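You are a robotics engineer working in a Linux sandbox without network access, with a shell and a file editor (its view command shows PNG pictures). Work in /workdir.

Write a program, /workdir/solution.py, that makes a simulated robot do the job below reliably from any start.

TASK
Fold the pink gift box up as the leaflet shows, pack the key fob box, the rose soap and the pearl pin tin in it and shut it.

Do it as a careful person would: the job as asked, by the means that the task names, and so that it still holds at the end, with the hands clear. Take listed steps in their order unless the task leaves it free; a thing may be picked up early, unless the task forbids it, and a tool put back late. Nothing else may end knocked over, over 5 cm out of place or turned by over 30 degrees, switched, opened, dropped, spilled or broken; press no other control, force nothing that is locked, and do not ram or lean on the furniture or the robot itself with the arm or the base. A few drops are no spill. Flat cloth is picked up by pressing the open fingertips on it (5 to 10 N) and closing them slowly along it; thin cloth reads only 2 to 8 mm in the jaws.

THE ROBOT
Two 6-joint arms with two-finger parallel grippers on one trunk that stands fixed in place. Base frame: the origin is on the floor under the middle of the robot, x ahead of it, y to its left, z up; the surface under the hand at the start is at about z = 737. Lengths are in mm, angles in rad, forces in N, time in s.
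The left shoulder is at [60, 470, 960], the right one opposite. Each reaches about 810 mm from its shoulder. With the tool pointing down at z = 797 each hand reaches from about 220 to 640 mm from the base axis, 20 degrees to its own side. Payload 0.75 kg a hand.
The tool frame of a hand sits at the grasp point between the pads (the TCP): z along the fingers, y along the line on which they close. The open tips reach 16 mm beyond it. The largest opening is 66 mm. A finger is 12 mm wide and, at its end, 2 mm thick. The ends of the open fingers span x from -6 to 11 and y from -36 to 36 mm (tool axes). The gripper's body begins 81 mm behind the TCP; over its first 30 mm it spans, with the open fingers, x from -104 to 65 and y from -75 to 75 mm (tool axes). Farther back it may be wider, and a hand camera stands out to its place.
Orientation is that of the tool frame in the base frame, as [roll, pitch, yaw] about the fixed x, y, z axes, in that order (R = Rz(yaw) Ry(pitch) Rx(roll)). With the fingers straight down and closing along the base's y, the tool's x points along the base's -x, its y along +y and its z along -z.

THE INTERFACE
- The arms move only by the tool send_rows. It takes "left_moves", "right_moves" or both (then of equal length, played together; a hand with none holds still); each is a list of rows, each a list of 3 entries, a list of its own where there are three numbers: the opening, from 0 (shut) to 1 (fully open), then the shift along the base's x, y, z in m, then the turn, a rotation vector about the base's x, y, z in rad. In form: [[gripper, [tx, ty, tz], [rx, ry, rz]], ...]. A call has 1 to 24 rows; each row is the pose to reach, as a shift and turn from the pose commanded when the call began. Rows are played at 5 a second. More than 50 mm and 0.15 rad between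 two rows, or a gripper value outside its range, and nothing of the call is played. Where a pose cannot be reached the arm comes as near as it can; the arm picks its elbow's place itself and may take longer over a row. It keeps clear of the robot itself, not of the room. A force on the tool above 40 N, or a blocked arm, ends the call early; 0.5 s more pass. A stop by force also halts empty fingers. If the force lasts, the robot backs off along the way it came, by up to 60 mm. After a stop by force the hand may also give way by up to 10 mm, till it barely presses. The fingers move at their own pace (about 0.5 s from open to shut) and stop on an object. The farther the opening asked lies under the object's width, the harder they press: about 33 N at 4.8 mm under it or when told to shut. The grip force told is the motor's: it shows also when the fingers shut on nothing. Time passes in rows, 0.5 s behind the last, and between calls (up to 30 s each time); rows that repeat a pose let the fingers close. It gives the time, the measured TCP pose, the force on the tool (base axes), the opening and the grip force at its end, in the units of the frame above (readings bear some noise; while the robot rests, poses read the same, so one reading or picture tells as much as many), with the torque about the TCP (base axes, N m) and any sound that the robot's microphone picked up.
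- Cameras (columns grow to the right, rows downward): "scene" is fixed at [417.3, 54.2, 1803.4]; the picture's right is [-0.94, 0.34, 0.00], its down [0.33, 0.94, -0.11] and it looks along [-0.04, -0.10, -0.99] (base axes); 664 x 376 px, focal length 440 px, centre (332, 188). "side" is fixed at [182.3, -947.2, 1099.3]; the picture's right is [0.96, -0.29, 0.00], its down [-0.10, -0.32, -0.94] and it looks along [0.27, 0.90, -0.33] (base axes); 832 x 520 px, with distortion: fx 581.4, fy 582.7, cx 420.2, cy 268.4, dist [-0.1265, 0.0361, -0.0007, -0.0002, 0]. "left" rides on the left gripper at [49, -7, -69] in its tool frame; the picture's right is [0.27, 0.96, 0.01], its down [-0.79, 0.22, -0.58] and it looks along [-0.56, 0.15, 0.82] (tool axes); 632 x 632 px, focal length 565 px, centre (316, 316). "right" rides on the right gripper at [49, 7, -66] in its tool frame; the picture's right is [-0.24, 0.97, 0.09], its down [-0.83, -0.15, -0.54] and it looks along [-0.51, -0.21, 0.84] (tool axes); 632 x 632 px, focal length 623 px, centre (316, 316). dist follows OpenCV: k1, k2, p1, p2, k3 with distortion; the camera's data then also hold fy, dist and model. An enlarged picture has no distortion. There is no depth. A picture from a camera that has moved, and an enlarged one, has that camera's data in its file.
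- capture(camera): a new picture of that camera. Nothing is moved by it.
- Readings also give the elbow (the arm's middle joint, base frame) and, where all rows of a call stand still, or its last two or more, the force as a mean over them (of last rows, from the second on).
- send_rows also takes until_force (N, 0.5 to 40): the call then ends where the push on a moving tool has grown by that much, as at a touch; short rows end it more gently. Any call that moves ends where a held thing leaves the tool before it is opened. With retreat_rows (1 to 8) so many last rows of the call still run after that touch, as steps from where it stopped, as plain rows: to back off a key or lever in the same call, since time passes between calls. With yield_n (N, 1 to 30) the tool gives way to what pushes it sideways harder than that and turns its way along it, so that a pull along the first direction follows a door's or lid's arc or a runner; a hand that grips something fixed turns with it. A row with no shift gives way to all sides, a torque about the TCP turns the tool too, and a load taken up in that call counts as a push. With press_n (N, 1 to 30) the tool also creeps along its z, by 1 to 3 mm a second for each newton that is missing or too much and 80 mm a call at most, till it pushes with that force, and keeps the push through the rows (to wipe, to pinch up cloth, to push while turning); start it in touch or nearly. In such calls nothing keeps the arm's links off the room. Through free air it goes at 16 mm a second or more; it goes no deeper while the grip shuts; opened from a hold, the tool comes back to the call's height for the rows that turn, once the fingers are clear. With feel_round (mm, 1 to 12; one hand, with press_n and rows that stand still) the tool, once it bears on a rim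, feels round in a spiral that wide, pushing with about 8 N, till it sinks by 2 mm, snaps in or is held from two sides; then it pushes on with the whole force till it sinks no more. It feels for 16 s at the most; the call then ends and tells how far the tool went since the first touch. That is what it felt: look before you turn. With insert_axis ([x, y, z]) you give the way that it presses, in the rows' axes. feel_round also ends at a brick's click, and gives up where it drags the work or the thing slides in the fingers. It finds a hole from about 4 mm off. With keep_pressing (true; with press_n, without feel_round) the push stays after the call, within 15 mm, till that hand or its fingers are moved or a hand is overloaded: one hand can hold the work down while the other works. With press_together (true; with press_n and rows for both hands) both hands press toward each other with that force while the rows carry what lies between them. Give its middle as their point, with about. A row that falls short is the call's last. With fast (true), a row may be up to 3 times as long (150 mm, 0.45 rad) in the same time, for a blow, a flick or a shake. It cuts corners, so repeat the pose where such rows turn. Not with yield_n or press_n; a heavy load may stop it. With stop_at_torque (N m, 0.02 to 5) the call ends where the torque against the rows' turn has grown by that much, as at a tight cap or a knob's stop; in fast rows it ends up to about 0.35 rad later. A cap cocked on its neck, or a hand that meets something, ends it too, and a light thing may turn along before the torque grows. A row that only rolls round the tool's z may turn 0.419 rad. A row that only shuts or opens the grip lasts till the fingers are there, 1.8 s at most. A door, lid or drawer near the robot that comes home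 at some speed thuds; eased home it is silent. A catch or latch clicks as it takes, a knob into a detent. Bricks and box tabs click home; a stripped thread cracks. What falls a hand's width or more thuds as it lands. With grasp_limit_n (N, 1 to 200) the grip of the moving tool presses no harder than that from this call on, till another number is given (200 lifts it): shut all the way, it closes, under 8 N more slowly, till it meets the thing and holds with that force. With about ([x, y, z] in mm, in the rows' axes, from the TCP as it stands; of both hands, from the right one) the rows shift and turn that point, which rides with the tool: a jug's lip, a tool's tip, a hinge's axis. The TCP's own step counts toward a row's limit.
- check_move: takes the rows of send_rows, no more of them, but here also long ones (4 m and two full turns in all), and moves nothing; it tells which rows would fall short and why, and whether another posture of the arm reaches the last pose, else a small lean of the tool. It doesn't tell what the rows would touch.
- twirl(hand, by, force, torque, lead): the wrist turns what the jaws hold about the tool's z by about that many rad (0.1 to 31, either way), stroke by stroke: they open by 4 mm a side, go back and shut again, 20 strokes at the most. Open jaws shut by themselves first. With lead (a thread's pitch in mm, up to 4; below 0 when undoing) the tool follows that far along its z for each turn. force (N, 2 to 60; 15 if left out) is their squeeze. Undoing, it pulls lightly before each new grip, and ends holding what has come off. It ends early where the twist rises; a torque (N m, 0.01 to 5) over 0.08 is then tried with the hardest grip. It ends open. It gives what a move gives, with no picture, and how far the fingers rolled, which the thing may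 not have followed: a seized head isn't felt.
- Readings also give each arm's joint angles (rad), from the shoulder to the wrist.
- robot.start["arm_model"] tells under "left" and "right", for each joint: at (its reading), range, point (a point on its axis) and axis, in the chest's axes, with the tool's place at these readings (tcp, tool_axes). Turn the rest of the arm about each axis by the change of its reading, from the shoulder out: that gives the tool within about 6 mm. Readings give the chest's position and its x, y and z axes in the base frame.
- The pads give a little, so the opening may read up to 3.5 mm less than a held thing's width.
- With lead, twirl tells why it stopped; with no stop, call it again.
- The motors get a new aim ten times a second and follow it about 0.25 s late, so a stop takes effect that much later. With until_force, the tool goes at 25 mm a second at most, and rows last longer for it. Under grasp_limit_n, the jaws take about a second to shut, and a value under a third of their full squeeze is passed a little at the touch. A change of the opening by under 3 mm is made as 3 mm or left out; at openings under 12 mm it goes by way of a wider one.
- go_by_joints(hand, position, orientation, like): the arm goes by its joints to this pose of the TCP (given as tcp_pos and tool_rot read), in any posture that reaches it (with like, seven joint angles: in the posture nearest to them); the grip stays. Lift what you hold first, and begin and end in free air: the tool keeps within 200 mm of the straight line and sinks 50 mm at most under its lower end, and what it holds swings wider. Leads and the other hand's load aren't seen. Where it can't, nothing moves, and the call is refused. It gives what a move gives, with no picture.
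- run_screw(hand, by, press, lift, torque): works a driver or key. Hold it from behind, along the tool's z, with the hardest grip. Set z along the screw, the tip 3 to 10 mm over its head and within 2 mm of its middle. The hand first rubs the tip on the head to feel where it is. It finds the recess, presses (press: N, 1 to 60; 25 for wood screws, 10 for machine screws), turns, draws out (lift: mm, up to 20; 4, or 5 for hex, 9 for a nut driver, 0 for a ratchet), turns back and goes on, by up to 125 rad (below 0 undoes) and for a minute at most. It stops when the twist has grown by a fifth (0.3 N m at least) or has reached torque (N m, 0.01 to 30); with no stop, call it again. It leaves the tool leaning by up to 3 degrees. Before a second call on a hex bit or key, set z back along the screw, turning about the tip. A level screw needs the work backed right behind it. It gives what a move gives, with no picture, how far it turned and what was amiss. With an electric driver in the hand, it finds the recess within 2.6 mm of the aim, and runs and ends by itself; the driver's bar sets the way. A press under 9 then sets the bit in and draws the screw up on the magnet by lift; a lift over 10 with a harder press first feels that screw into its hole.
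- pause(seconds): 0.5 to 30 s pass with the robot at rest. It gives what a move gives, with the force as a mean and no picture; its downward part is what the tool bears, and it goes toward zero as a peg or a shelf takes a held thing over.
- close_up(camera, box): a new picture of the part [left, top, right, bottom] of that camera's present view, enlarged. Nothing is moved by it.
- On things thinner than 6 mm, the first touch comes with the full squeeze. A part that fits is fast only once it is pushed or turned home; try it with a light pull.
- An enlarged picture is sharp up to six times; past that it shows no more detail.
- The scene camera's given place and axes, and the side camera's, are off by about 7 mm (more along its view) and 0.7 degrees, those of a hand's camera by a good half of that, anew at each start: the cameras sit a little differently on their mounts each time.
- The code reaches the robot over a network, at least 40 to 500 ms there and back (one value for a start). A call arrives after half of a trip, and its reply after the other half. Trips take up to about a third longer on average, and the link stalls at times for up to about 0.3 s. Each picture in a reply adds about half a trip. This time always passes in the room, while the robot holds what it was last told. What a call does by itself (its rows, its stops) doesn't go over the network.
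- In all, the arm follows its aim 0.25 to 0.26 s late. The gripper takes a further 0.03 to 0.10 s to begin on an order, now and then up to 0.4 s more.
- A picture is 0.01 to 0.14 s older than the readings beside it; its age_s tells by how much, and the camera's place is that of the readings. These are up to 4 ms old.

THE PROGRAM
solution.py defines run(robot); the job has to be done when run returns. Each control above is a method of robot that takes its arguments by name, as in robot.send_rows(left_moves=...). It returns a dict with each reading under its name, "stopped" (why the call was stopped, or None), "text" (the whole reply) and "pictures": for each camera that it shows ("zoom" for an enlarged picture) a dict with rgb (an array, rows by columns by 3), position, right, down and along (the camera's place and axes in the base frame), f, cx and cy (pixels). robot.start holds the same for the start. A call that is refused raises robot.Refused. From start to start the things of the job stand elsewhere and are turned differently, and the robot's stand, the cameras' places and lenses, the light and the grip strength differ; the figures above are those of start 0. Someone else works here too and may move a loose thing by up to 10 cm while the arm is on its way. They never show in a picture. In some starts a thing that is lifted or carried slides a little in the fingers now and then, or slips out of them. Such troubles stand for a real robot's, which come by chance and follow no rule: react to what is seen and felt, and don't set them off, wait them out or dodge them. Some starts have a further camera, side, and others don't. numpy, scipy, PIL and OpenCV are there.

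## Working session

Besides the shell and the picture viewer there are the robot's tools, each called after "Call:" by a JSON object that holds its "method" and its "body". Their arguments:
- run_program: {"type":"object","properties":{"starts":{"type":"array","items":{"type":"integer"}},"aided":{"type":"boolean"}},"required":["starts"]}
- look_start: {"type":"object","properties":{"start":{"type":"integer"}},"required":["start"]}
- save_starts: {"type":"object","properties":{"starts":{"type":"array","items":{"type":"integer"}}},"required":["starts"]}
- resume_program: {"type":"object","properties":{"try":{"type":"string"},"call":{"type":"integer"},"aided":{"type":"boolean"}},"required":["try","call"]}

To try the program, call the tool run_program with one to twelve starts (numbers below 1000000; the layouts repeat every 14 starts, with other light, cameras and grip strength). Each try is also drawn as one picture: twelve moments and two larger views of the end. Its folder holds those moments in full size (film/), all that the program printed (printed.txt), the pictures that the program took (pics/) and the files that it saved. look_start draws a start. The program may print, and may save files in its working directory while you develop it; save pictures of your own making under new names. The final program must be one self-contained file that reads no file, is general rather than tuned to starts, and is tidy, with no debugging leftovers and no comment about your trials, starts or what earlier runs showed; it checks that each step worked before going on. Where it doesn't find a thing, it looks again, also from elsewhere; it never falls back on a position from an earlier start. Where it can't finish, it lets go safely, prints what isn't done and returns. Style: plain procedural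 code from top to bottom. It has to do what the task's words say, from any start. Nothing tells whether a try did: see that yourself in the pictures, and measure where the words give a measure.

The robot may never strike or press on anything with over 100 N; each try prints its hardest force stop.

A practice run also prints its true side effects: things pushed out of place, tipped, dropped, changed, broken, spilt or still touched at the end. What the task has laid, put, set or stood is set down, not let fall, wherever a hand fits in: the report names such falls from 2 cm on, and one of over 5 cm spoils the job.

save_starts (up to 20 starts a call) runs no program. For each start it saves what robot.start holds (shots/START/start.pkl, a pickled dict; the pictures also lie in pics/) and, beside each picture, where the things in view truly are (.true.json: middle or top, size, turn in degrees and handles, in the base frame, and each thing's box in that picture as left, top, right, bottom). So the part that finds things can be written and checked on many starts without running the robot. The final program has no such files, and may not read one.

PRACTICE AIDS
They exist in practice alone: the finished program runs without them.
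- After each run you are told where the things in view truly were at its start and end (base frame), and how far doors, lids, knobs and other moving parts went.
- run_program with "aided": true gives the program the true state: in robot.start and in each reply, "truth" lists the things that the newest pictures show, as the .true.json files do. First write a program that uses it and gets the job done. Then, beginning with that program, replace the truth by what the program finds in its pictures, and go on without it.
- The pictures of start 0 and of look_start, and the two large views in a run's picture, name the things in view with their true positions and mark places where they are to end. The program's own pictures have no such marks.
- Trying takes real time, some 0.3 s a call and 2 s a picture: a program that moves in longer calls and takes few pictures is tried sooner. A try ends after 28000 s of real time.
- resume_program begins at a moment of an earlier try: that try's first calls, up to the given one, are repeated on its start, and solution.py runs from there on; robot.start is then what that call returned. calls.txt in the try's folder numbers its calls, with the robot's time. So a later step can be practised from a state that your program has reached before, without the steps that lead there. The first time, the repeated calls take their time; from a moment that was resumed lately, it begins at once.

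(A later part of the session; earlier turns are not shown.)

```bash
cd /workdir && cat src/g_lid.py src/i_shut.py src/j_run.py exp/m1.py
```

```text
# ---------------------------------------------------------------- the lid

LID = ['back', 'lid', 'flap']
WINGS = [('wing', 1), ('wing', -1)]


def lid_pose(back, lid, flap, r):
    """Pose of fingers that hold the lid's flap from its free edge, r from its crease."""
    y, z = [81.7, 1.5] + polar(52.9, back) + polar(152.6, back + lid) + polar(r, back + lid + flap)
    return at(0, y, z), frame(-way(0, *polar(1, back + lid + flap)), way(1, 0))


def steps(*marks, size=8):
    """Rows of angles that lead through the marks in small steps."""
    return [row for a, b in zip(marks, marks[1:]) for row in np.linspace(a, b, 2 + int(np.abs(np.subtract(a, b)).max() / size))[1:]]


def carry_flap(h, change, *marks):
    push(h, *[to(p, R @ change) for p, R in [lid_pose(*m, 20) for m in steps(*marks)]], speed=120, rest=8)


def raise_lid(h):
    """Tip the tray till the lid is off the table, take the lid by its flap, and pull the back wall upright."""
    tip, R = aim(OTHER[h])
    push(OTHER[h], to(tip + 6 * Z, turn(way(1, 0), 16) @ R))
    change = easiest(h, [lid_pose(*m, 20) for m in steps((14, 0, 21), (35, 0, 0), (98, 0, 0), size=15)])
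    leaning = lid_pose(35, 0, 0, 20)[1] @ change

    def beneath(angle, r):
        return at(0, *([81.7, 1.5] + polar(r, angle) + polar(OPENING / 2, 125)))
    hover(h, beneath(10, 285), leaning, 1, height=60)
    move(h, beneath(10, 285))
    move(h, beneath(13, 225))
    push(OTHER[h], to(tip, R), to(force=-12 * Z))
    push(h, *[beneath(angle, 225) for angle in (20, 27, 35)], speed=100)
    push(h, to(lid_pose(36, 0, 0, 20)[0], grip=0), rest=4, speed=100)
    tr('pinch' + G(h), h)  # DEV
    carry_flap(h, change, (36, 0, 0), (98, 0, 0))
    for _ in range(2):
        insist(h, lid_pose(98, 0, 0, 25)[0])
    tr('up', h)  # DEV
    relax(h)
    carry_flap(h, change, (98, 0, 0), (48, 18, 0))
    let_go(h, 1, 60)
    S['angle'].update(back=43, lid=13)


def wing_frame(sx, back, lid, s=117):
    """A point of a wing's crease, and the directions along the lid, outward, and to the lid's inside."""
    along = way(0, *polar(1, back + lid))
    return at(82.1 * sx, *([81.7, 1.5] + polar(52.9, back))) + s * along, along, way(sx, 0), way(0, *polar(1, back + lid + 90))


def twist_wing(h, sx):
    """Pinch a wing from the lid's free end and twist it right over to the lid's inside."""
    hinge, along, out, inward = wing_frame(sx, S['angle']['back'], S['angle']['lid'], 123)
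    spokes = [polar(1, a) @ [out, inward] for a in np.linspace(max(0, S['angle']['wing', sx]), 180, 22)]
    poses = [(hinge + 33 * spoke, frame(-along, spoke)) for spoke in spokes]
    change = easiest(h, poses[::3], (-20, -15, -10), -20)
    path = [to(p, R @ change) for p, R in poses]
    hover(h, path[0][0] + 35 * along, path[0][1], 1, height=40)
    move(h, path[0][0] + 35 * along)
    move(h, path[0])
    push(h, to(grip=0), rest=3)
    push(h, *path[1:], speed=100, rest=10)
    tr('twisted' + G(h), h)  # DEV
    push(h, *path[:10:-1], speed=100)
    push(h, to(grip=0.4), to(), to(), aim(h)[0] + 30 * along + 5 * out, aim(h)[0] + 30 * along + 50 * out, speed=100)
    move(h, aim(h)[0] + 90 * Z)
    S['angle']['wing', sx] = 90


def fold_flap(h):
    """Pinch the lid's flap and crease it."""
    marks = [S['angle'][name] for name in LID], (32, 8, 45), (30, 6, 95)
    change = easiest(h, [lid_pose(*m, 20) for m in steps(*marks, size=15)])
    tip, R = lid_pose(*marks[0], 62)
    hover(h, tip, R @ change, 1, height=0)
    move(h, lid_pose(*marks[0], 20)[0])
    push(h, to(grip=0), rest=3)
    tr('pinch' + G(h), h)  # DEV
    carry_flap(h, change, *marks)
    tr('flap' + G(h), h)  # DEV
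    carry_flap(h, change, marks[-1], (40, 20, 55))
    push(h, to(grip=0.7), to(), to(), lid_pose(40, 20, 55, 70)[0], speed=100)
    S['angle'].update(back=35, lid=25, flap=49)


def hold_tray(h, goal):
    """Hold the tray down by its double front wall, having drawn it to the goal."""
    if not 4 < width(h) < 13:
        hover(h, at(0, -78, 20), rocking_axes(h, at(0, -78, 20), way(0, -1), (-16, 0)), 0.6)
        move(h, at(0, -78, 20))
        push(h, to(grip=0), rest=4, grasp_limit_n=200)
        require(4 < width(h) < 13, 'the fingers do not hold the double wall')
    push(h, to())
    draw_to(goal, h)
    push(h, to(force=-12 * Z))
    look()


def crease_lid():
    """While the front hand holds the tray, raise the back wall and the lid, and crease the wings and the flap."""
    front, rear = roles()
    look('back', 'lid')
    if S['angle']['back'] + S['angle']['lid'] < 45:
        hold_tray(front, station(360, 40))
        raise_lid(rear)
        park(rear)
        look('back', 'lid')
        require(S['angle']['back'] + S['angle']['lid'] > 45, 'the lid does not stay up')
    hold_tray(front, station(352, -18))
    for wing in under(72, *WINGS):
        twist_wing(rear, wing[1])
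        park(rear)
        look('back', 'lid', wing)
    require(not under(72, *WINGS), 'a wing does not stay folded')
    if under(30, 'flap'):
        fold_flap(rear)
        park(rear)
        look(*LID)
        require(not under(30, 'flap'), 'the flap does not stay folded')
    hold_tray(front, station(356, -12 * np.sign(in_box(S['gifts'][FOB]['place'])[1])))
    let_go(front, 0.5)
    park(front)

# ---------------------------------------------------------------- shutting

def leaning(degrees):
    """Axes of fingers that close along the box and lean toward the lid's side by so much."""
    return frame(-way(0, *polar(1, 90 - degrees)), way(1, 0))


def on_lid(back, lid, s):
    return [81.7, 1.5] + polar(52.9, back) + polar(s, back + lid) + polar(2.5, back + lid - 90)


def on_flap(gape, flap, r=28):
    return [81.7, 54.4] + polar(152.6, 180 - gape) + polar(r, 180 - gape + flap) + polar(2.5, 90 - gape + flap)


def shut_lid():
    """One hand swings the lid over the tray, the other folds its flap in behind the front wall."""
    front, rear = roles()
    look(*LID)
    back, lid, flap = [S['angle'][name] for name in LID]

    def behind(back, lid, s, lean, gap, away=0):
        return at(0, *on_lid(back, lid, s) + polar(gap / 2, -lean) + [away, 0]), leaning(lean), gap / OPENING
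    marks = (back, lid, 26, 50, 20), (72, lid + 10, 33, 48, 45), (89, 45, 42, 42, 62), (90, 65, 45, 35, 52)
    poses = [behind(*marks[0], 45)] + [behind(*row) for row in steps(*marks)] + [behind(90, 68, 45, 33, 51), behind(90, 76, 45, 26, 49)]
    change = easiest(rear, [p[:2] for p in poses])
    path = [to(p, R @ change, grip) for p, R, grip in poses]
    stop = at(0, -85, 32)
    change = easiest(front, [(stop, leaning(-45)), (at(0, -85, 120), leaning(-28)), (at(0, -55, 56), leaning(-10))])
    hover(front, at(0, -100, 32), leaning(-45) @ change, 0, height=60)
    move(front, at(0, -100, 32), stop)
    hover(rear, path[0][0] + way(0, 45), *path[0][1:3], height=160)
    move(rear, path[0][0] + way(0, 45, 80), path[0])
    tr('behind', rear)  # DEV
    push(rear, *path[1:7], speed=80)
    tr('half', rear)  # DEV
    push(rear, *path[7:-2], speed=60)
    tr('over', rear, front)  # DEV
    above = at(0, *on_flap(25, flap))
    move(front, at(0, -130, 45), to(at(0, -135, 130), leaning(-28) @ change), above + 25 * Z)
    tr('above', rear, front)  # DEV
    move(front, above + 12 * Z)
    push(front, *[at(0, *on_flap(*row)) for row in steps((27, flap), (25, flap + 8), (24, 80))], speed=40)
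    for angle in (92, 102, 106, 106):
        together(40, HANDS, **{front: [at(0, *on_flap(23.5, angle))], rear: [path[-3]]})
        tr('folded', rear, front)  # DEV
    together(25, **{front: [at(0, *on_flap(*row)) for row in ((19, 106), (13.5, 102))], rear: path[-2:]})
    tr('tucked', rear, front)  # DEV
    relax(front)
    relax(rear)
    together(60, **{front: [at(0, -90, 70), to(at(0, -85, 115), leaning(-15) @ change), at(0, -52, 110)], rear: [to()]})
    tr('released', rear, front)  # DEV
    for z in (75, 62, 57, 56, 56):
        insist(front, at(0, -55, z), speed=40)
    relax(front)
    tr('pressed', rear, front)  # DEV
    together(100, **{front: [at(0, -70, 130)], rear: [aim(rear)[0] + way(0, 30, 70)]})
    S['angle'].update(back=90, lid=90, flap=90)
    park(*HANDS)
    S['robot'].pause(seconds=3)
    look('back', 'lid')



# ---------------------------------------------------------------- the job

def survey():
    """Find the flat box, calibrate on it while it lies still, and find the gifts."""
    park(*HANDS)
    S.update(scene=np.zeros(6), offset={h: np.zeros(6) for h in HANDS}, mount={}, gifts={})
    pose, view = find_blank(TABLE)
    S['pose'], S['table']['scene'] = pose, table_colour(view['rgb'])
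    calibrate(pose, view)
    x, f, n = S.pop('debug'); print(n, np.abs(f).max()); mark_truth()  # DEV
    pose = S['pose']
    look()
    require(np.linalg.norm(S['pose'] - pose) < 6, 'the box has been moved')
    for name in (SOAP, TIN, FOB):
        find_gift(name)


def withdraw():
    """Let go of whatever the hands hold, and take them out of the way."""
    for h in sorted(HANDS, key=lambda h: -tip_now(h)[2]) * 2:
        try:
            take_over(h)
            tip, R = aim(h)
            if tip[2] < TABLE + 280:
                push(h, to(grip=1), to(), to(), to(), tip - 45 * R[:, 2], grasp_limit_n=200)
                move(h, np.r_[aim(h)[0][:2] - 25 * heading(h, tip)[:2], max(tip[2] + 50, TABLE + 110)])
            park(h)
        except (RuntimeError, S['robot'].Refused) as trouble:
            print('Withdrawing the %s hand: %s' % (h, trouble))


def attempt(label, job, *arguments):
    """Do one step of the job, beginning again from a fresh look where it fails. Tells whether it is done."""
    for _ in range(4):
        try:
            job(*arguments)
            return True
        except (RuntimeError, S['robot'].Refused) as trouble:
            failure(trouble)  # DEV
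            print('Could not %s: %s' % (label, trouble))
            withdraw()
    return False


STEPS = [('find the box and the gifts', survey), ('bring the box within reach', slide_blank),
         ('lift the sides', lift_sides), ('square the sides', square_sides), ('fold the ears in', fold_ears),
         ('lock the front wall', lock_front), ('crease the back wall, the wings and the flap', crease_lid),
         *[('pack the ' + name, pack, name) for name in GIFTS], ('shut the lid', shut_lid)]


def run(robot):
    begin(robot)
    for number, step in enumerate(STEPS):
        if not attempt(*step):
            print('Not done: ' + '; '.join(step[0] for step in STEPS[number:]))
            return
    print('The box is folded, packed and shut.')


def run(robot):
    if 'STATE' in globals(): restore(robot)
    else: dev_begin(robot); S['done'] = []
    for name, step in zip('cal slid lifted sides ears front lid fob soap tin shut'.split(), STEPS):
        if name not in S['done']:
            if not attempt(*step): break
            S['done'].append(name); save(name)
            if name == globals().get('LAST'): break
    print('END', S['done'][-1:], 'fails', S.get('fails', 0), {k: round(v) for k, v in SPENT.items()}, round(time.process_time())); print(' ' * 2100, '.')
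```

```bash
cd /workdir && cat src/c_see.py src/d_cal.py src/e_track.py
```

```text
# ---------------------------------------------------------------- pictures

def view_of(reply, name):
    """A reply's picture with its camera; a hand's camera also in the tool's axes."""
    pic = reply['pictures'][name]
    axes = Rotation.from_matrix(np.column_stack([pic['right'], pic['down'], pic['along']])).as_matrix()
    rgb = cv2.GaussianBlur(np.asarray(pic['rgb'], np.float32), (0, 0), 0.9)
    return dict(camera=name.replace('zoom', 'scene'), rgb=rgb, place=np.array(pic['position'], float), axes=axes, f=pic['f'],
                centre=np.array([pic['cx'], pic['cy']]) - 0.5, hidden=np.zeros(rgb.shape[:2], np.float32))


def shifted(view, change):
    """The view from a camera moved by change[:3] (mm) and turned by change[3:] (degrees)."""
    return dict(view, place=view['place'] + change[:3], axes=rot(np.radians(change[3:])) @ view['axes'])


def scene_view(points=None):
    """A picture by the scene camera, enlarged on these points if there are any."""
    if points is None:
        view = view_of(S['robot'].capture(camera='scene'), 'scene')
    else:
        whole = shifted(S['whole'], S['scene'])
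        size = np.array(whole['rgb'].shape[1::-1])
        uv = project(whole, np.asarray(points))
        half = np.minimum(size * np.max((np.ptp(uv, axis=0) + 16) / size) / 2, size / 2)
        middle = np.clip((uv.min(0) + uv.max(0)) / 2, half, size - half)
        box = np.r_[middle - half, middle + half].round().astype(int).tolist()
        view = view_of(S['robot'].close_up(camera='scene', box=box), 'zoom')
    return shifted(view, S['scene'])


def hand_view(h):
    """A picture by a hand's camera, placed where the calibration says."""
    view = view_of(S['robot'].capture(camera=h), h)
    p, R = read_pose(h)
    place, axes = S['mount'].setdefault(h, (R.T @ (view['place'] - p), R.T @ view['axes']))
    q = ik(h, p, R)
    p, R = fk(h, q + S['offset'][h])
    return dict(view, place=p + R @ place, axes=R @ axes, joints=q, hidden=S['fingers'].get(h, view['hidden']))


def project(view, points):
    d = (points - view['place']) @ view['axes']
    return d[..., :2] / np.maximum(d[..., 2:], 1) * view['f'] + view['centre']


def sample(image, uv, outside=0):
    uv = np.clip(uv, -9e3, 9e3).astype(np.float32)
    return cv2.remap(image, uv[..., 0], uv[..., 1], cv2.INTER_LINEAR, borderValue=outside)


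def from_above(view, corner, shape, step, z):
    """The picture laid on the level z: rows run along the base's x, columns along its y."""
    x, y = np.meshgrid(corner[0] + step * np.arange(shape[0]), corner[1] + step * np.arange(shape[1]), indexing='ij')
    return sample(view['rgb'], project(view, np.dstack([x, y, np.full(x.shape, z)])))


def pinkness(rgb):
    return (rgb[..., 0] - rgb[..., 1]) / (rgb[..., 0] + rgb[..., 1] + 20)


def table_colour(picture):
    other = np.maximum(picture[..., 0], picture[..., 2])
    green = (picture[..., 1] - other) / (picture[..., 1] + other + 60)
    return np.median(picture[green >= np.percentile(green, 92)], axis=0)


def disc(size):
    return cv2.getStructuringElement(cv2.MORPH_ELLIPSE, (int(size) | 1,) * 2)


def find_edges(view, points, along, outward, reach):
    """Where the card's pink ends near each point: (found, pixel, pixel normal)."""
    uv = project(view, points)
    n = (project(view, points + along) - uv)[:, ::-1] * [1, -1]
    n /= np.linalg.norm(n, axis=1, keepdims=True) + 1e-9
    n *= np.sign(np.sum(n * (project(view, points + outward) - uv), 1, keepdims=True))
    steps = np.arange(-reach - 5, reach + 6)
    rays = uv[:, None] + steps[None, :, None] * n[:, None]
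    rgb, seen = sample(view['rgb'], rays), sample(view['hidden'], rays, 1) < 0.01
    red = rgb[..., 0]
    fall = -np.gradient(red, axis=1) * 2
    edge = np.zeros_like(seen)
    edge[:, 3:-3] = seen[:, :-6] & seen[:, 6:] & (pinkness(rgb)[:, :-6] > 0.03) & (red[:, 6:] < 0.85 * red[:, :-6])
    score = fall * edge * (1 - 0.5 * np.abs(steps) / steps[-1])
    i, j = np.arange(len(uv)), np.clip(score.argmax(1), 1, len(steps) - 2)
    a, b, c = fall[i, j - 1], fall[i, j], fall[i, j + 1]
    fine = np.clip(0.5 * (a - c) / np.minimum(a - 2 * b + c, -1e-3), -1, 1)
    return score[i, j] > 10, uv + n * (steps[j] + fine)[:, None], n


# ---------------------------------------------------------------- the flat blank, and calibration on it

# Half of the blank's outline and one of its slots: x across, y from the inner wall to the lid's flap.
OUTLINE = [(0, -192.5), (29.3, -192.5), (33, -195.5), (62.5, -195.5), (66, -192.5), (80.7, -192.5), (83.7, -141),
           (83.7, -135.5), (88, -135.5), (88, -84), (90, -84), (90, -138.3), (127.5, -138.3), (137.5, -119),
           (137.5, -79.5), (139.5, -79.5), (139.5, 79.5), (137.5, 79.5), (137.5, 119), (127.5, 138.3), (90, 138.3),
           (90, 79.5), (86.5, 79.5), (86.5, 136), (83, 136), (83, 141.5), (91, 143.5), (100, 149), (109, 159),
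           (118, 173), (127, 190.5), (127, 264), (83, 282), (83, 288.5), (77.5, 288.5), (66, 333.5), (0, 333.5)]
SLOT = [(29.5, -78), (29.5, -73), (66, -73), (66, -78), (29.5, -78)]
BLANK = np.array(OUTLINE + [(-x, y) for x, y in OUTLINE[::-1]])
CARD = 3.0


def at(x, y, z=0.0, pose=None):
    """A point given in the box's axes (z from the table up), in the base frame."""
    pose = S['pose'] if pose is None else pose
    return pose[:3] + np.stack(np.broadcast_arrays(x, y, z), -1) @ turn(Z, pose[3]).T


def way(x, y, z=0.0):
    """A direction given in the box's axes, in the base frame."""
    return turn(Z, S['pose'][3]) @ [x, y, z]


def in_box(point):
    """A point of the base frame in the box's axes."""
    return (point - S['pose'][:3]) @ turn(Z, S['pose'][3])


def in_tray(point):
    return np.abs(in_box(point)[:2]).max() < 85


def near_side():
    """Sign of the box's x on the side toward the robot."""
    return 1 if way(1, 0)[0] < 0 else -1


def roles():
    """The hand at the box's front, and the hand at its lid."""
    return HANDS[::near_side()]


def station(x, y):
    """The box's pose when it lies across the robot at x, moved toward its own front by y."""
    return np.array([x, y * near_side(), S['pose'][2], 180 * np.round(S['pose'][3] / 180)])


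def blank_edges(pose):
    """Points on the upper rim of the flat blank, with the directions along it and outward."""
    rows = []
    for chain in (np.array(OUTLINE), np.array(SLOT)):
        for a, b in zip(chain[:-1], chain[1:]):
            n, d = int(np.linalg.norm(b - a) / 4), unit(b - a)
            rows += [[a + (b - a) * (k + 0.5) / n, d, [d[1], -d[0]]] for k in range(n)]
    rows = np.concatenate([rows, np.array(rows) * [-1, 1]])
    rows = np.dstack([rows, np.zeros(rows.shape[:2])]) @ turn(Z, pose[3]).T
    return rows[:, 0] + pose[:3] + CARD * Z, rows[:, 1], rows[:, 2]


def fit_camera(view, pose, reaches, doubt):
    """The change of a camera that lays the blank's rim on the picture, and how many points then fit."""
    points, along, outward = blank_edges(pose)
    change, fitting = np.zeros(6), 0
    for reach in reaches:
        found, uv, n = find_edges(shifted(view, change), points, along, outward, reach)

        def misses(c):
            miss = np.sum((project(shifted(view, c), points[found]) - uv[found]) * n[found], 1) * 6 / reach
            return np.r_[np.sign(miss) * np.sqrt(np.log1p(miss**2)), c / doubt]
        result = least_squares(misses, change, max_nfev=25)
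        change, fitting = result.x, np.sum(np.abs(result.fun[:-6]) < 1)
    return change, fitting if fitting > 0.85 * found.sum() else 0


def find_blank(table):
    """Pose (x, y, z, yaw in degrees) of the flat blank as the scene camera has it."""
    step, corner = 5, np.array([-100, -750])
    pink = pinkness(from_above(scene_view(), corner, (230, 290), step, table))
    pink = np.clip(pink / 0.06, -0.5, 1).astype(np.float32)
    best = (0, None)
    for yaw in range(0, 360, 3):
        shape = at(*(BLANK - [0, 70]).T, pose=np.array([0, 0, 0, yaw]))[:, 1::-1] / step + 62
        inside = cv2.fillPoly(np.zeros((125, 125), np.float32), [shape.round().astype(np.int32)], 1)
        match = cv2.matchTemplate(pink, 2 * inside - cv2.dilate(inside, np.ones((9, 9))), cv2.TM_CCORR) / inside.sum()
        if match.max() > best[0]:
            middle = corner + (np.array(np.unravel_index(match.argmax(), match.shape)) + 62) * step
            best = (match.max(), np.r_[at(0, -70, pose=np.r_[middle, table, yaw]), yaw])
    if best[0] < 0.55:
        raise RuntimeError('the flat box is not to be seen')
    pose = best[1]
    view = scene_view(at(*BLANK.T, pose=pose))
    for reach in (14, 8, 4):
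        found, uv, n = find_edges(view, *blank_edges(pose), reach)
        flat = (blank_edges(pose)[0][found] - pose[:3]) @ turn(Z, pose[3])

        def misses(p):
            return np.sum((project(view, at(*flat.T, pose=np.insert(p, 2, table))) - uv[found]) * n[found], 1)
        pose = np.insert(least_squares(misses, np.delete(pose, 2), loss='cauchy', f_scale=reach / 4).x, 2, table)
    return pose, view


def calibration_poses(h):
    """Poses, leaning and rolled in various ways, from which a hand's camera looks at the blank."""
    view = view_of(S['robot'].start, h)
    p, R = read_pose(h, S['robot'].start)
    place, look = R.T @ (view['place'] - p), R.T @ view['axes'] @ unit([0, -0.22, 1])
    end = min((-100, 130), key=lambda y: np.linalg.norm(at(0, y) - SHOULDER[h]))
    poses = []
    for ahead, aside, roll in ((0.1, 0, 0), (0.6, 0.4, 50), (0.1, -0.4, 70), (0.7, -0.1, 0), (0.1, 0.4, -50), (0.5, -0.4, -70)):
        choices = []
        for x in (-60, 0, 60):
            for y in (0.6 * end, end, 1.4 * end):
                out = heading(h, at(x, y))
                R = frame(ahead * out + aside * cross(Z, out) - Z, turn(Z, roll) @ -out)
                tip = at(x, y) - R @ (look * 270 + place - TIP)
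                tip[2] = max(tip[2], S['pose'][2] + 110)
                off_blank = max(0, abs((tip - at(0, 0)) @ way(1, 0)) - 60) / 100
                choices.append((strain(h, tip, R) + off_blank + max(0, 330 - tip[0]) / 70 + abs(y - end) / 300, tip, R))
        cost, tip, R = min(choices, key=lambda c: c[0])
        if strain(h, tip, R) < 1 and tip[0] > 260:
            poses.append((tip, R))
    return poses


def finger_corners(h, views):
    """Pixels of the open fingers' foremost corners, with their places in the tool's axes."""
    brightest = np.max([v['rgb'].max(2) for v in views], 0)
    dark = cv2.morphologyEx((brightest < 0.55 * np.median(brightest[:150])).astype(np.uint8), cv2.MORPH_OPEN, np.ones((3, 3)))
    S['fingers'][h] = cv2.dilate(dark, np.ones((11, 11))).astype(np.float32)
    mounted = dict(views[0], place=S['mount'][h][0], axes=S['mount'][h][1])
    pixels = np.argwhere(dark)[:, ::-1]
    pairs = []
    for side in (-1, 1):
        corner = TIP + [5, side * (OPENING / 2 + 0.4), 0]
        uv = project(mounted, corner)
        onward = sum(unit(uv - project(mounted, corner + d)) for d in ([-1, 0, 0], [0.15, 0.6 * side, -1]))
        near = pixels[np.linalg.norm(pixels - uv, axis=1) < 110]
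        if len(near) > 200:
            found = near[np.argsort(near @ onward)[-3:]].mean(0)
            if np.all(np.abs(found - mounted['centre']) < mounted['centre'] - 6):
                pairs.append((corner, found))
    return pairs


def calibrate(pose, scene):
    """Look at the blank with both hands, and find the errors of the joints and of all cameras."""
    sights, corners = {}, {}
    for h in HANDS:
        views = []
        for tip, R in calibration_poses(h):
            swing({h: (tip, R)}, grip=1.0)
            views.append(hand_view(h))
        park(h)
        corners[h], sights[h] = finger_corners(h, views), []
        S['table'][h] = table_colour(np.array([view['rgb'][::4, ::4] for view in views]))
        for view in views:
            view['hidden'] = S['fingers'][h]
            fits = [fit_camera(view, pose, reaches + (18, 10, 6, 4), np.repeat([12, 3], 3)) for reaches in ((100, 70, 50, 30), (60, 30))]
            change, fitting = max(fits, key=lambda f: f[1])
            if fitting > 60:
                sights[h].append(shifted(view, change))
        if len(sights[h]) < 3:
            raise RuntimeError('the %s hand does not see the flat box well' % h)

    def unpack(v):
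        arms = dict(zip(HANDS, v[4:].reshape(2, 12)))
        mounts = {h: (S['mount'][h][0] + a[6:9], rot(np.radians(a[9:])) @ S['mount'][h][1]) for h, a in arms.items()}
        return pose + v[:4], {h: np.radians(a[:6]) for h, a in arms.items()}, mounts

    def misses(v):
        true_pose, offsets, mounts = unpack(v)
        spin = turn(Z, v[3])
        out = [v / np.r_[12, 12, 5, 0.8, np.tile([1.8, 1.2, 1.2, 2.5, 2, 2.5, 5, 5, 5, 0.4, 0.4, 0.4], 2)]]
        for h in HANDS:
            place, axes = mounts[h]
            for view in sights[h]:
                p, R = fk(h, view['joints'] + offsets[h])
                seen = spin @ view['axes'] @ axes.T
                out.append(true_pose[:3] + spin @ (view['place'] - pose[:3]) - seen @ place - p)
                out.append(np.degrees(rvec(seen @ R.T)) / 0.4)
            for corner, uv in corners[h]:
                out.append((project(dict(sights[h][0], place=place, axes=axes), corner) - uv) / 2.5)
        return np.concatenate(out)
    result = least_squares(misses, np.zeros(28), loss='soft_l1', f_scale=2)
    S['pose'], S['offset'], S['mount'] = unpack(result.x)
    S['debug'] = result.x, result.fun[28:], {h: (len(sights[h]), len(corners[h])) for h in HANDS}  # DEV
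    spin = turn(Z, result.x[3])
    moved = np.r_[S['pose'][:3] + spin @ (scene['place'] - pose[:3]) - scene['place'], 0, 0, result.x[3]]
    points = blank_edges(S['pose'])
    found, uv, n = find_edges(shifted(scene, moved), *points, 6)

    def scene_misses(c):
        miss = np.sum((project(shifted(scene, c), points[0][found]) - uv[found]) * n[found], 1)
        return np.r_[miss, c / np.repeat([8, 0.7], 3)]
    S['scene'] = S['scene'] + least_squares(scene_misses, moved, loss='soft_l1').x


# ---------------------------------------------------------------- following the box as it is folded

def strip(half, start, end, end_half=None):
    return [(-half, start), (half, start), (end_half or half, end), (-(end_half or half), end)]


def list_panels():
    """Each panel of the blank: the panel it hangs on, the way out from its crease, that crease's distance, its outline."""
    panels = {'base': (None, Y, 0, strip(86.5, -81.6, 81.7)),
              'front': ('base', -Y, 81.6, strip(88, -81.6, -134.5)),
              'top': ('front', -Y, 134.5, strip(83.7, -134.5, -141.2)),
              'inner': ('top', -Y, 141.2, strip(83.7, -141.2, -193.5, 80.7)),
              'back': ('base', Y, 81.7, strip(86.5, 81.7, 134.6)),
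              'lid': ('back', Y, 134.6, strip(82.1, 134.6, 287.2)),
              'flap': ('lid', Y, 287.2, strip(77.5, 287.2, 333.5, 66))}
    ear = np.array([(90, 78.3), (137.5, 78.3), (137.5, 119), (127.5, 138.3), (90, 138.3)])
    wing = np.array([p for p in OUTLINE if p[0] > 82 and 140 < p[1] < 285])
    for sx in (1, -1):
        panels['side', sx] = ('base', sx * X, 86.5, np.array(strip(79.5, 86.5, 139.5))[:, ::-1] * [sx, 1])
        panels['wing', sx] = ('lid', sx * X, 82.1, wing * [sx, 1])
        for sy in (1, -1):
            panels['ear', sx, sy] = (('side', sx), sy * Y, 78.3, ear * [sx, sy])
    return {name: (parent, out, far, np.c_[outline, np.zeros(len(outline))]) for name, (parent, out, far, outline) in panels.items()}


def cut_edges(name):
    """Those edges of a panel that are no creases: the numbers of their two corners, and their outward normal."""
    corners = PANELS[name][3]
    creases = [p[1:3] for other, p in PANELS.items() if p[0] and name in (other, p[0])]
    edges = []
    for i in range(len(corners)):
        pair = [i, (i + 1) % len(corners)]
        if all(np.abs(corners[pair] @ out - far).max() > 1.5 for out, far in creases):
            normal = unit(cross(corners[pair[1]] - corners[i], Z))
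            edges.append((pair, normal * np.sign(normal @ (corners[i] - corners.mean(0)))))
    return edges


PANELS = list_panels()
CUTS = {name: cut_edges(name) for name in PANELS}


def folded(pose, angles):
    """For each panel its axes, and the corners of its two faces."""
    frames, shapes = {None: (turn(Z, pose[3]), pose[:3] + CARD / 2 * Z)}, {}
    for name, (parent, out, far, corners) in PANELS.items():
        R, p = frames[parent]
        bent = R @ turn(cross(out, Z), angles.get(name, 0))
        frames[name] = bent, p + (R - bent) @ out * far
        middle = corners @ bent.T + frames[name][1]
        shapes[name] = bent, np.array([middle + bent[:, 2], middle - bent[:, 2]])
    return shapes


def box_corners():
    return np.concatenate([faces[0] for _, faces in folded(S['pose'], S['angle']).values()])


def fine_pixels(view, points):
    return np.round(16 * np.clip(project(view, points), -4e3, 4e3)).astype(np.int32)


def draw_box(view, pose, angles):
    """The box as a camera would see it: 1 on the card's faces, 2 on its cut edges."""
    image = np.zeros(view['rgb'].shape[:2], np.uint8)
    for name, (R, faces) in sorted(folded(pose, angles).items(), key=lambda item: item[1][1][..., 2].mean()):
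        uv, toward = fine_pixels(view, faces), unit(view['place'] - faces[0, 0]) @ R
        cv2.fillConvexPoly(image, cv2.convexHull(uv.reshape(-1, 2)), 1, shift=4)
        for (i, j), normal in CUTS[name]:
            if normal @ toward > 0.55:
                cv2.fillConvexPoly(image, uv[[0, 0, 1, 1], [i, j, j, i]], 2, shift=4)
    return image


def card_cues(view):
    """How much each pixel looks like card (1) or table (-1), and how much like a cut edge."""
    scale = view['f'] / np.linalg.norm(view['place'] - S['pose'][:3])
    pink, grey = pinkness(view['rgb']), view['rgb'].min(2)
    low, high = np.percentile(pink, (10, 94))
    card = np.clip((2 * pink - low - high) / (high - low) * 1.3, -1, 1).astype(np.float32)
    neither = (np.abs(card) < 0.7) | (view['rgb'].max(2) < 0.47 * S['table'][view['camera']][1])
    known = 1 - cv2.morphologyEx(np.uint8(neither), cv2.MORPH_OPEN, disc(11 * scale + 4))
    ridge = cv2.morphologyEx(grey, cv2.MORPH_CLOSE, disc(4 * scale + 4)) - cv2.morphologyEx(grey, cv2.MORPH_OPEN, disc(4 * scale + 4))
    ridge = cv2.GaussianBlur(np.minimum(ridge / np.median(grey[card > 0.7]) / 0.4, 1), (0, 0), 0.8 * scale)
    return card * known, (ridge - 0.2) * cv2.erode(known, disc(5 * scale)), scale


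def climb(score, start, moves, spans):
    """Search along each of the moves in turn, ever more finely, for the values with the best score."""
    best = np.array(start, float)
    for span, count in spans:
        for move in moves:
            best = max((best + t * move for t in np.linspace(-span, span, count)), key=score)
    return best


def settle(differences, start, doubt, blurs):
    """The values near start that make pictures of differences the smallest, as they are blurred less and less."""
    def misses(v, blur):
        shrink = min(0.5, 1 / blur)
        small = [cv2.resize(image, None, fx=shrink, fy=shrink, interpolation=cv2.INTER_AREA) for image in differences(v)]
        return np.r_[np.ravel([cv2.GaussianBlur(image, (0, 0), blur * shrink) for image in small]) / shrink, 5 * (v - start) / doubt]
    best = np.array(start, float)
    for blur in blurs:
        for _ in range(3):
            steps = np.diag(doubt) * min(0.5, 0.1 * blur)
            slopes = np.array([misses(best + step, blur) - misses(best - step, blur) for step in steps]) / 2
            change = np.linalg.solve(slopes @ slopes.T, slopes @ misses(best, blur)) @ steps
            best = min((best - t * change for t in (0, 0.5, 1, 2, 3)), key=lambda v: np.sum(misses(v, blur)**2))
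    return best


def fit_box(view, panels):
    """Fit the box's pose and these panels' angles to a picture. Tells how much of the model then lies off the card."""
    card, ridge, scale = card_cues(view)
    start = np.r_[np.delete(S['pose'], 2), [S['angle'][name] for name in panels]]

    def drawn(v):
        return draw_box(view, np.insert(v[:3], 2, S['pose'][2]), {**S['angle'], **dict(zip(panels, v[3:]))})

    def differences(v):
        image = drawn(v)
        return [((image > 0) * np.float32(2) - 1) * np.abs(card) - card, (ridge != 0) * ((image == 2) - np.maximum(ridge, 0))]

    def score(v):
        image = drawn(v)
        below = sum(max(0, -a) for name, a in zip(panels, v[3:]) if PANELS[name][0] == 'base')
        return (card[image > 0].sum() + 1.5 * ridge[image == 2].sum()) / scale**2 - 1.2 * np.abs(v - start)[3:].sum() - 50 * below
    doubt = np.r_[8, 8, 4, np.full(len(panels), 10)]
    best = settle(differences, start, doubt, scale * np.array([12, 5]))
    best = climb(score, best, np.eye(len(start))[3:], ((50, 27), (12, 11)))
    best = settle(differences, best, doubt, scale * np.array([4, 3, 2, 1.5]))
    S['pose'] = np.insert(best[:3], 2, S['pose'][2])
    S['angle'].update(zip(panels, best[3:]))
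    return np.mean(card[drawn(best) > 0] < -0.5)


def look(*panels):
    """Find with the scene camera where the box now is, and how far these panels are folded."""
    for margin in (30, 160, 30):
        corners = box_corners()
        view = scene_view(np.concatenate([corners + margin * d for d in (X, -X, Y, -Y)]))
        if margin > 100:
            card = card_cues(view)[0]
            S['pose'] = climb(lambda pose: card[draw_box(view, pose, S['angle']) > 0].sum(), S['pose'],
                              np.diag([1, 1, 0, 0.4])[[0, 1, 3]], ((120, 21), (60, 21), (30, 21), (10, 11)))
        elif fit_box(view, panels) < 0.03:
            return
    raise RuntimeError('the box does not look as it should')
```

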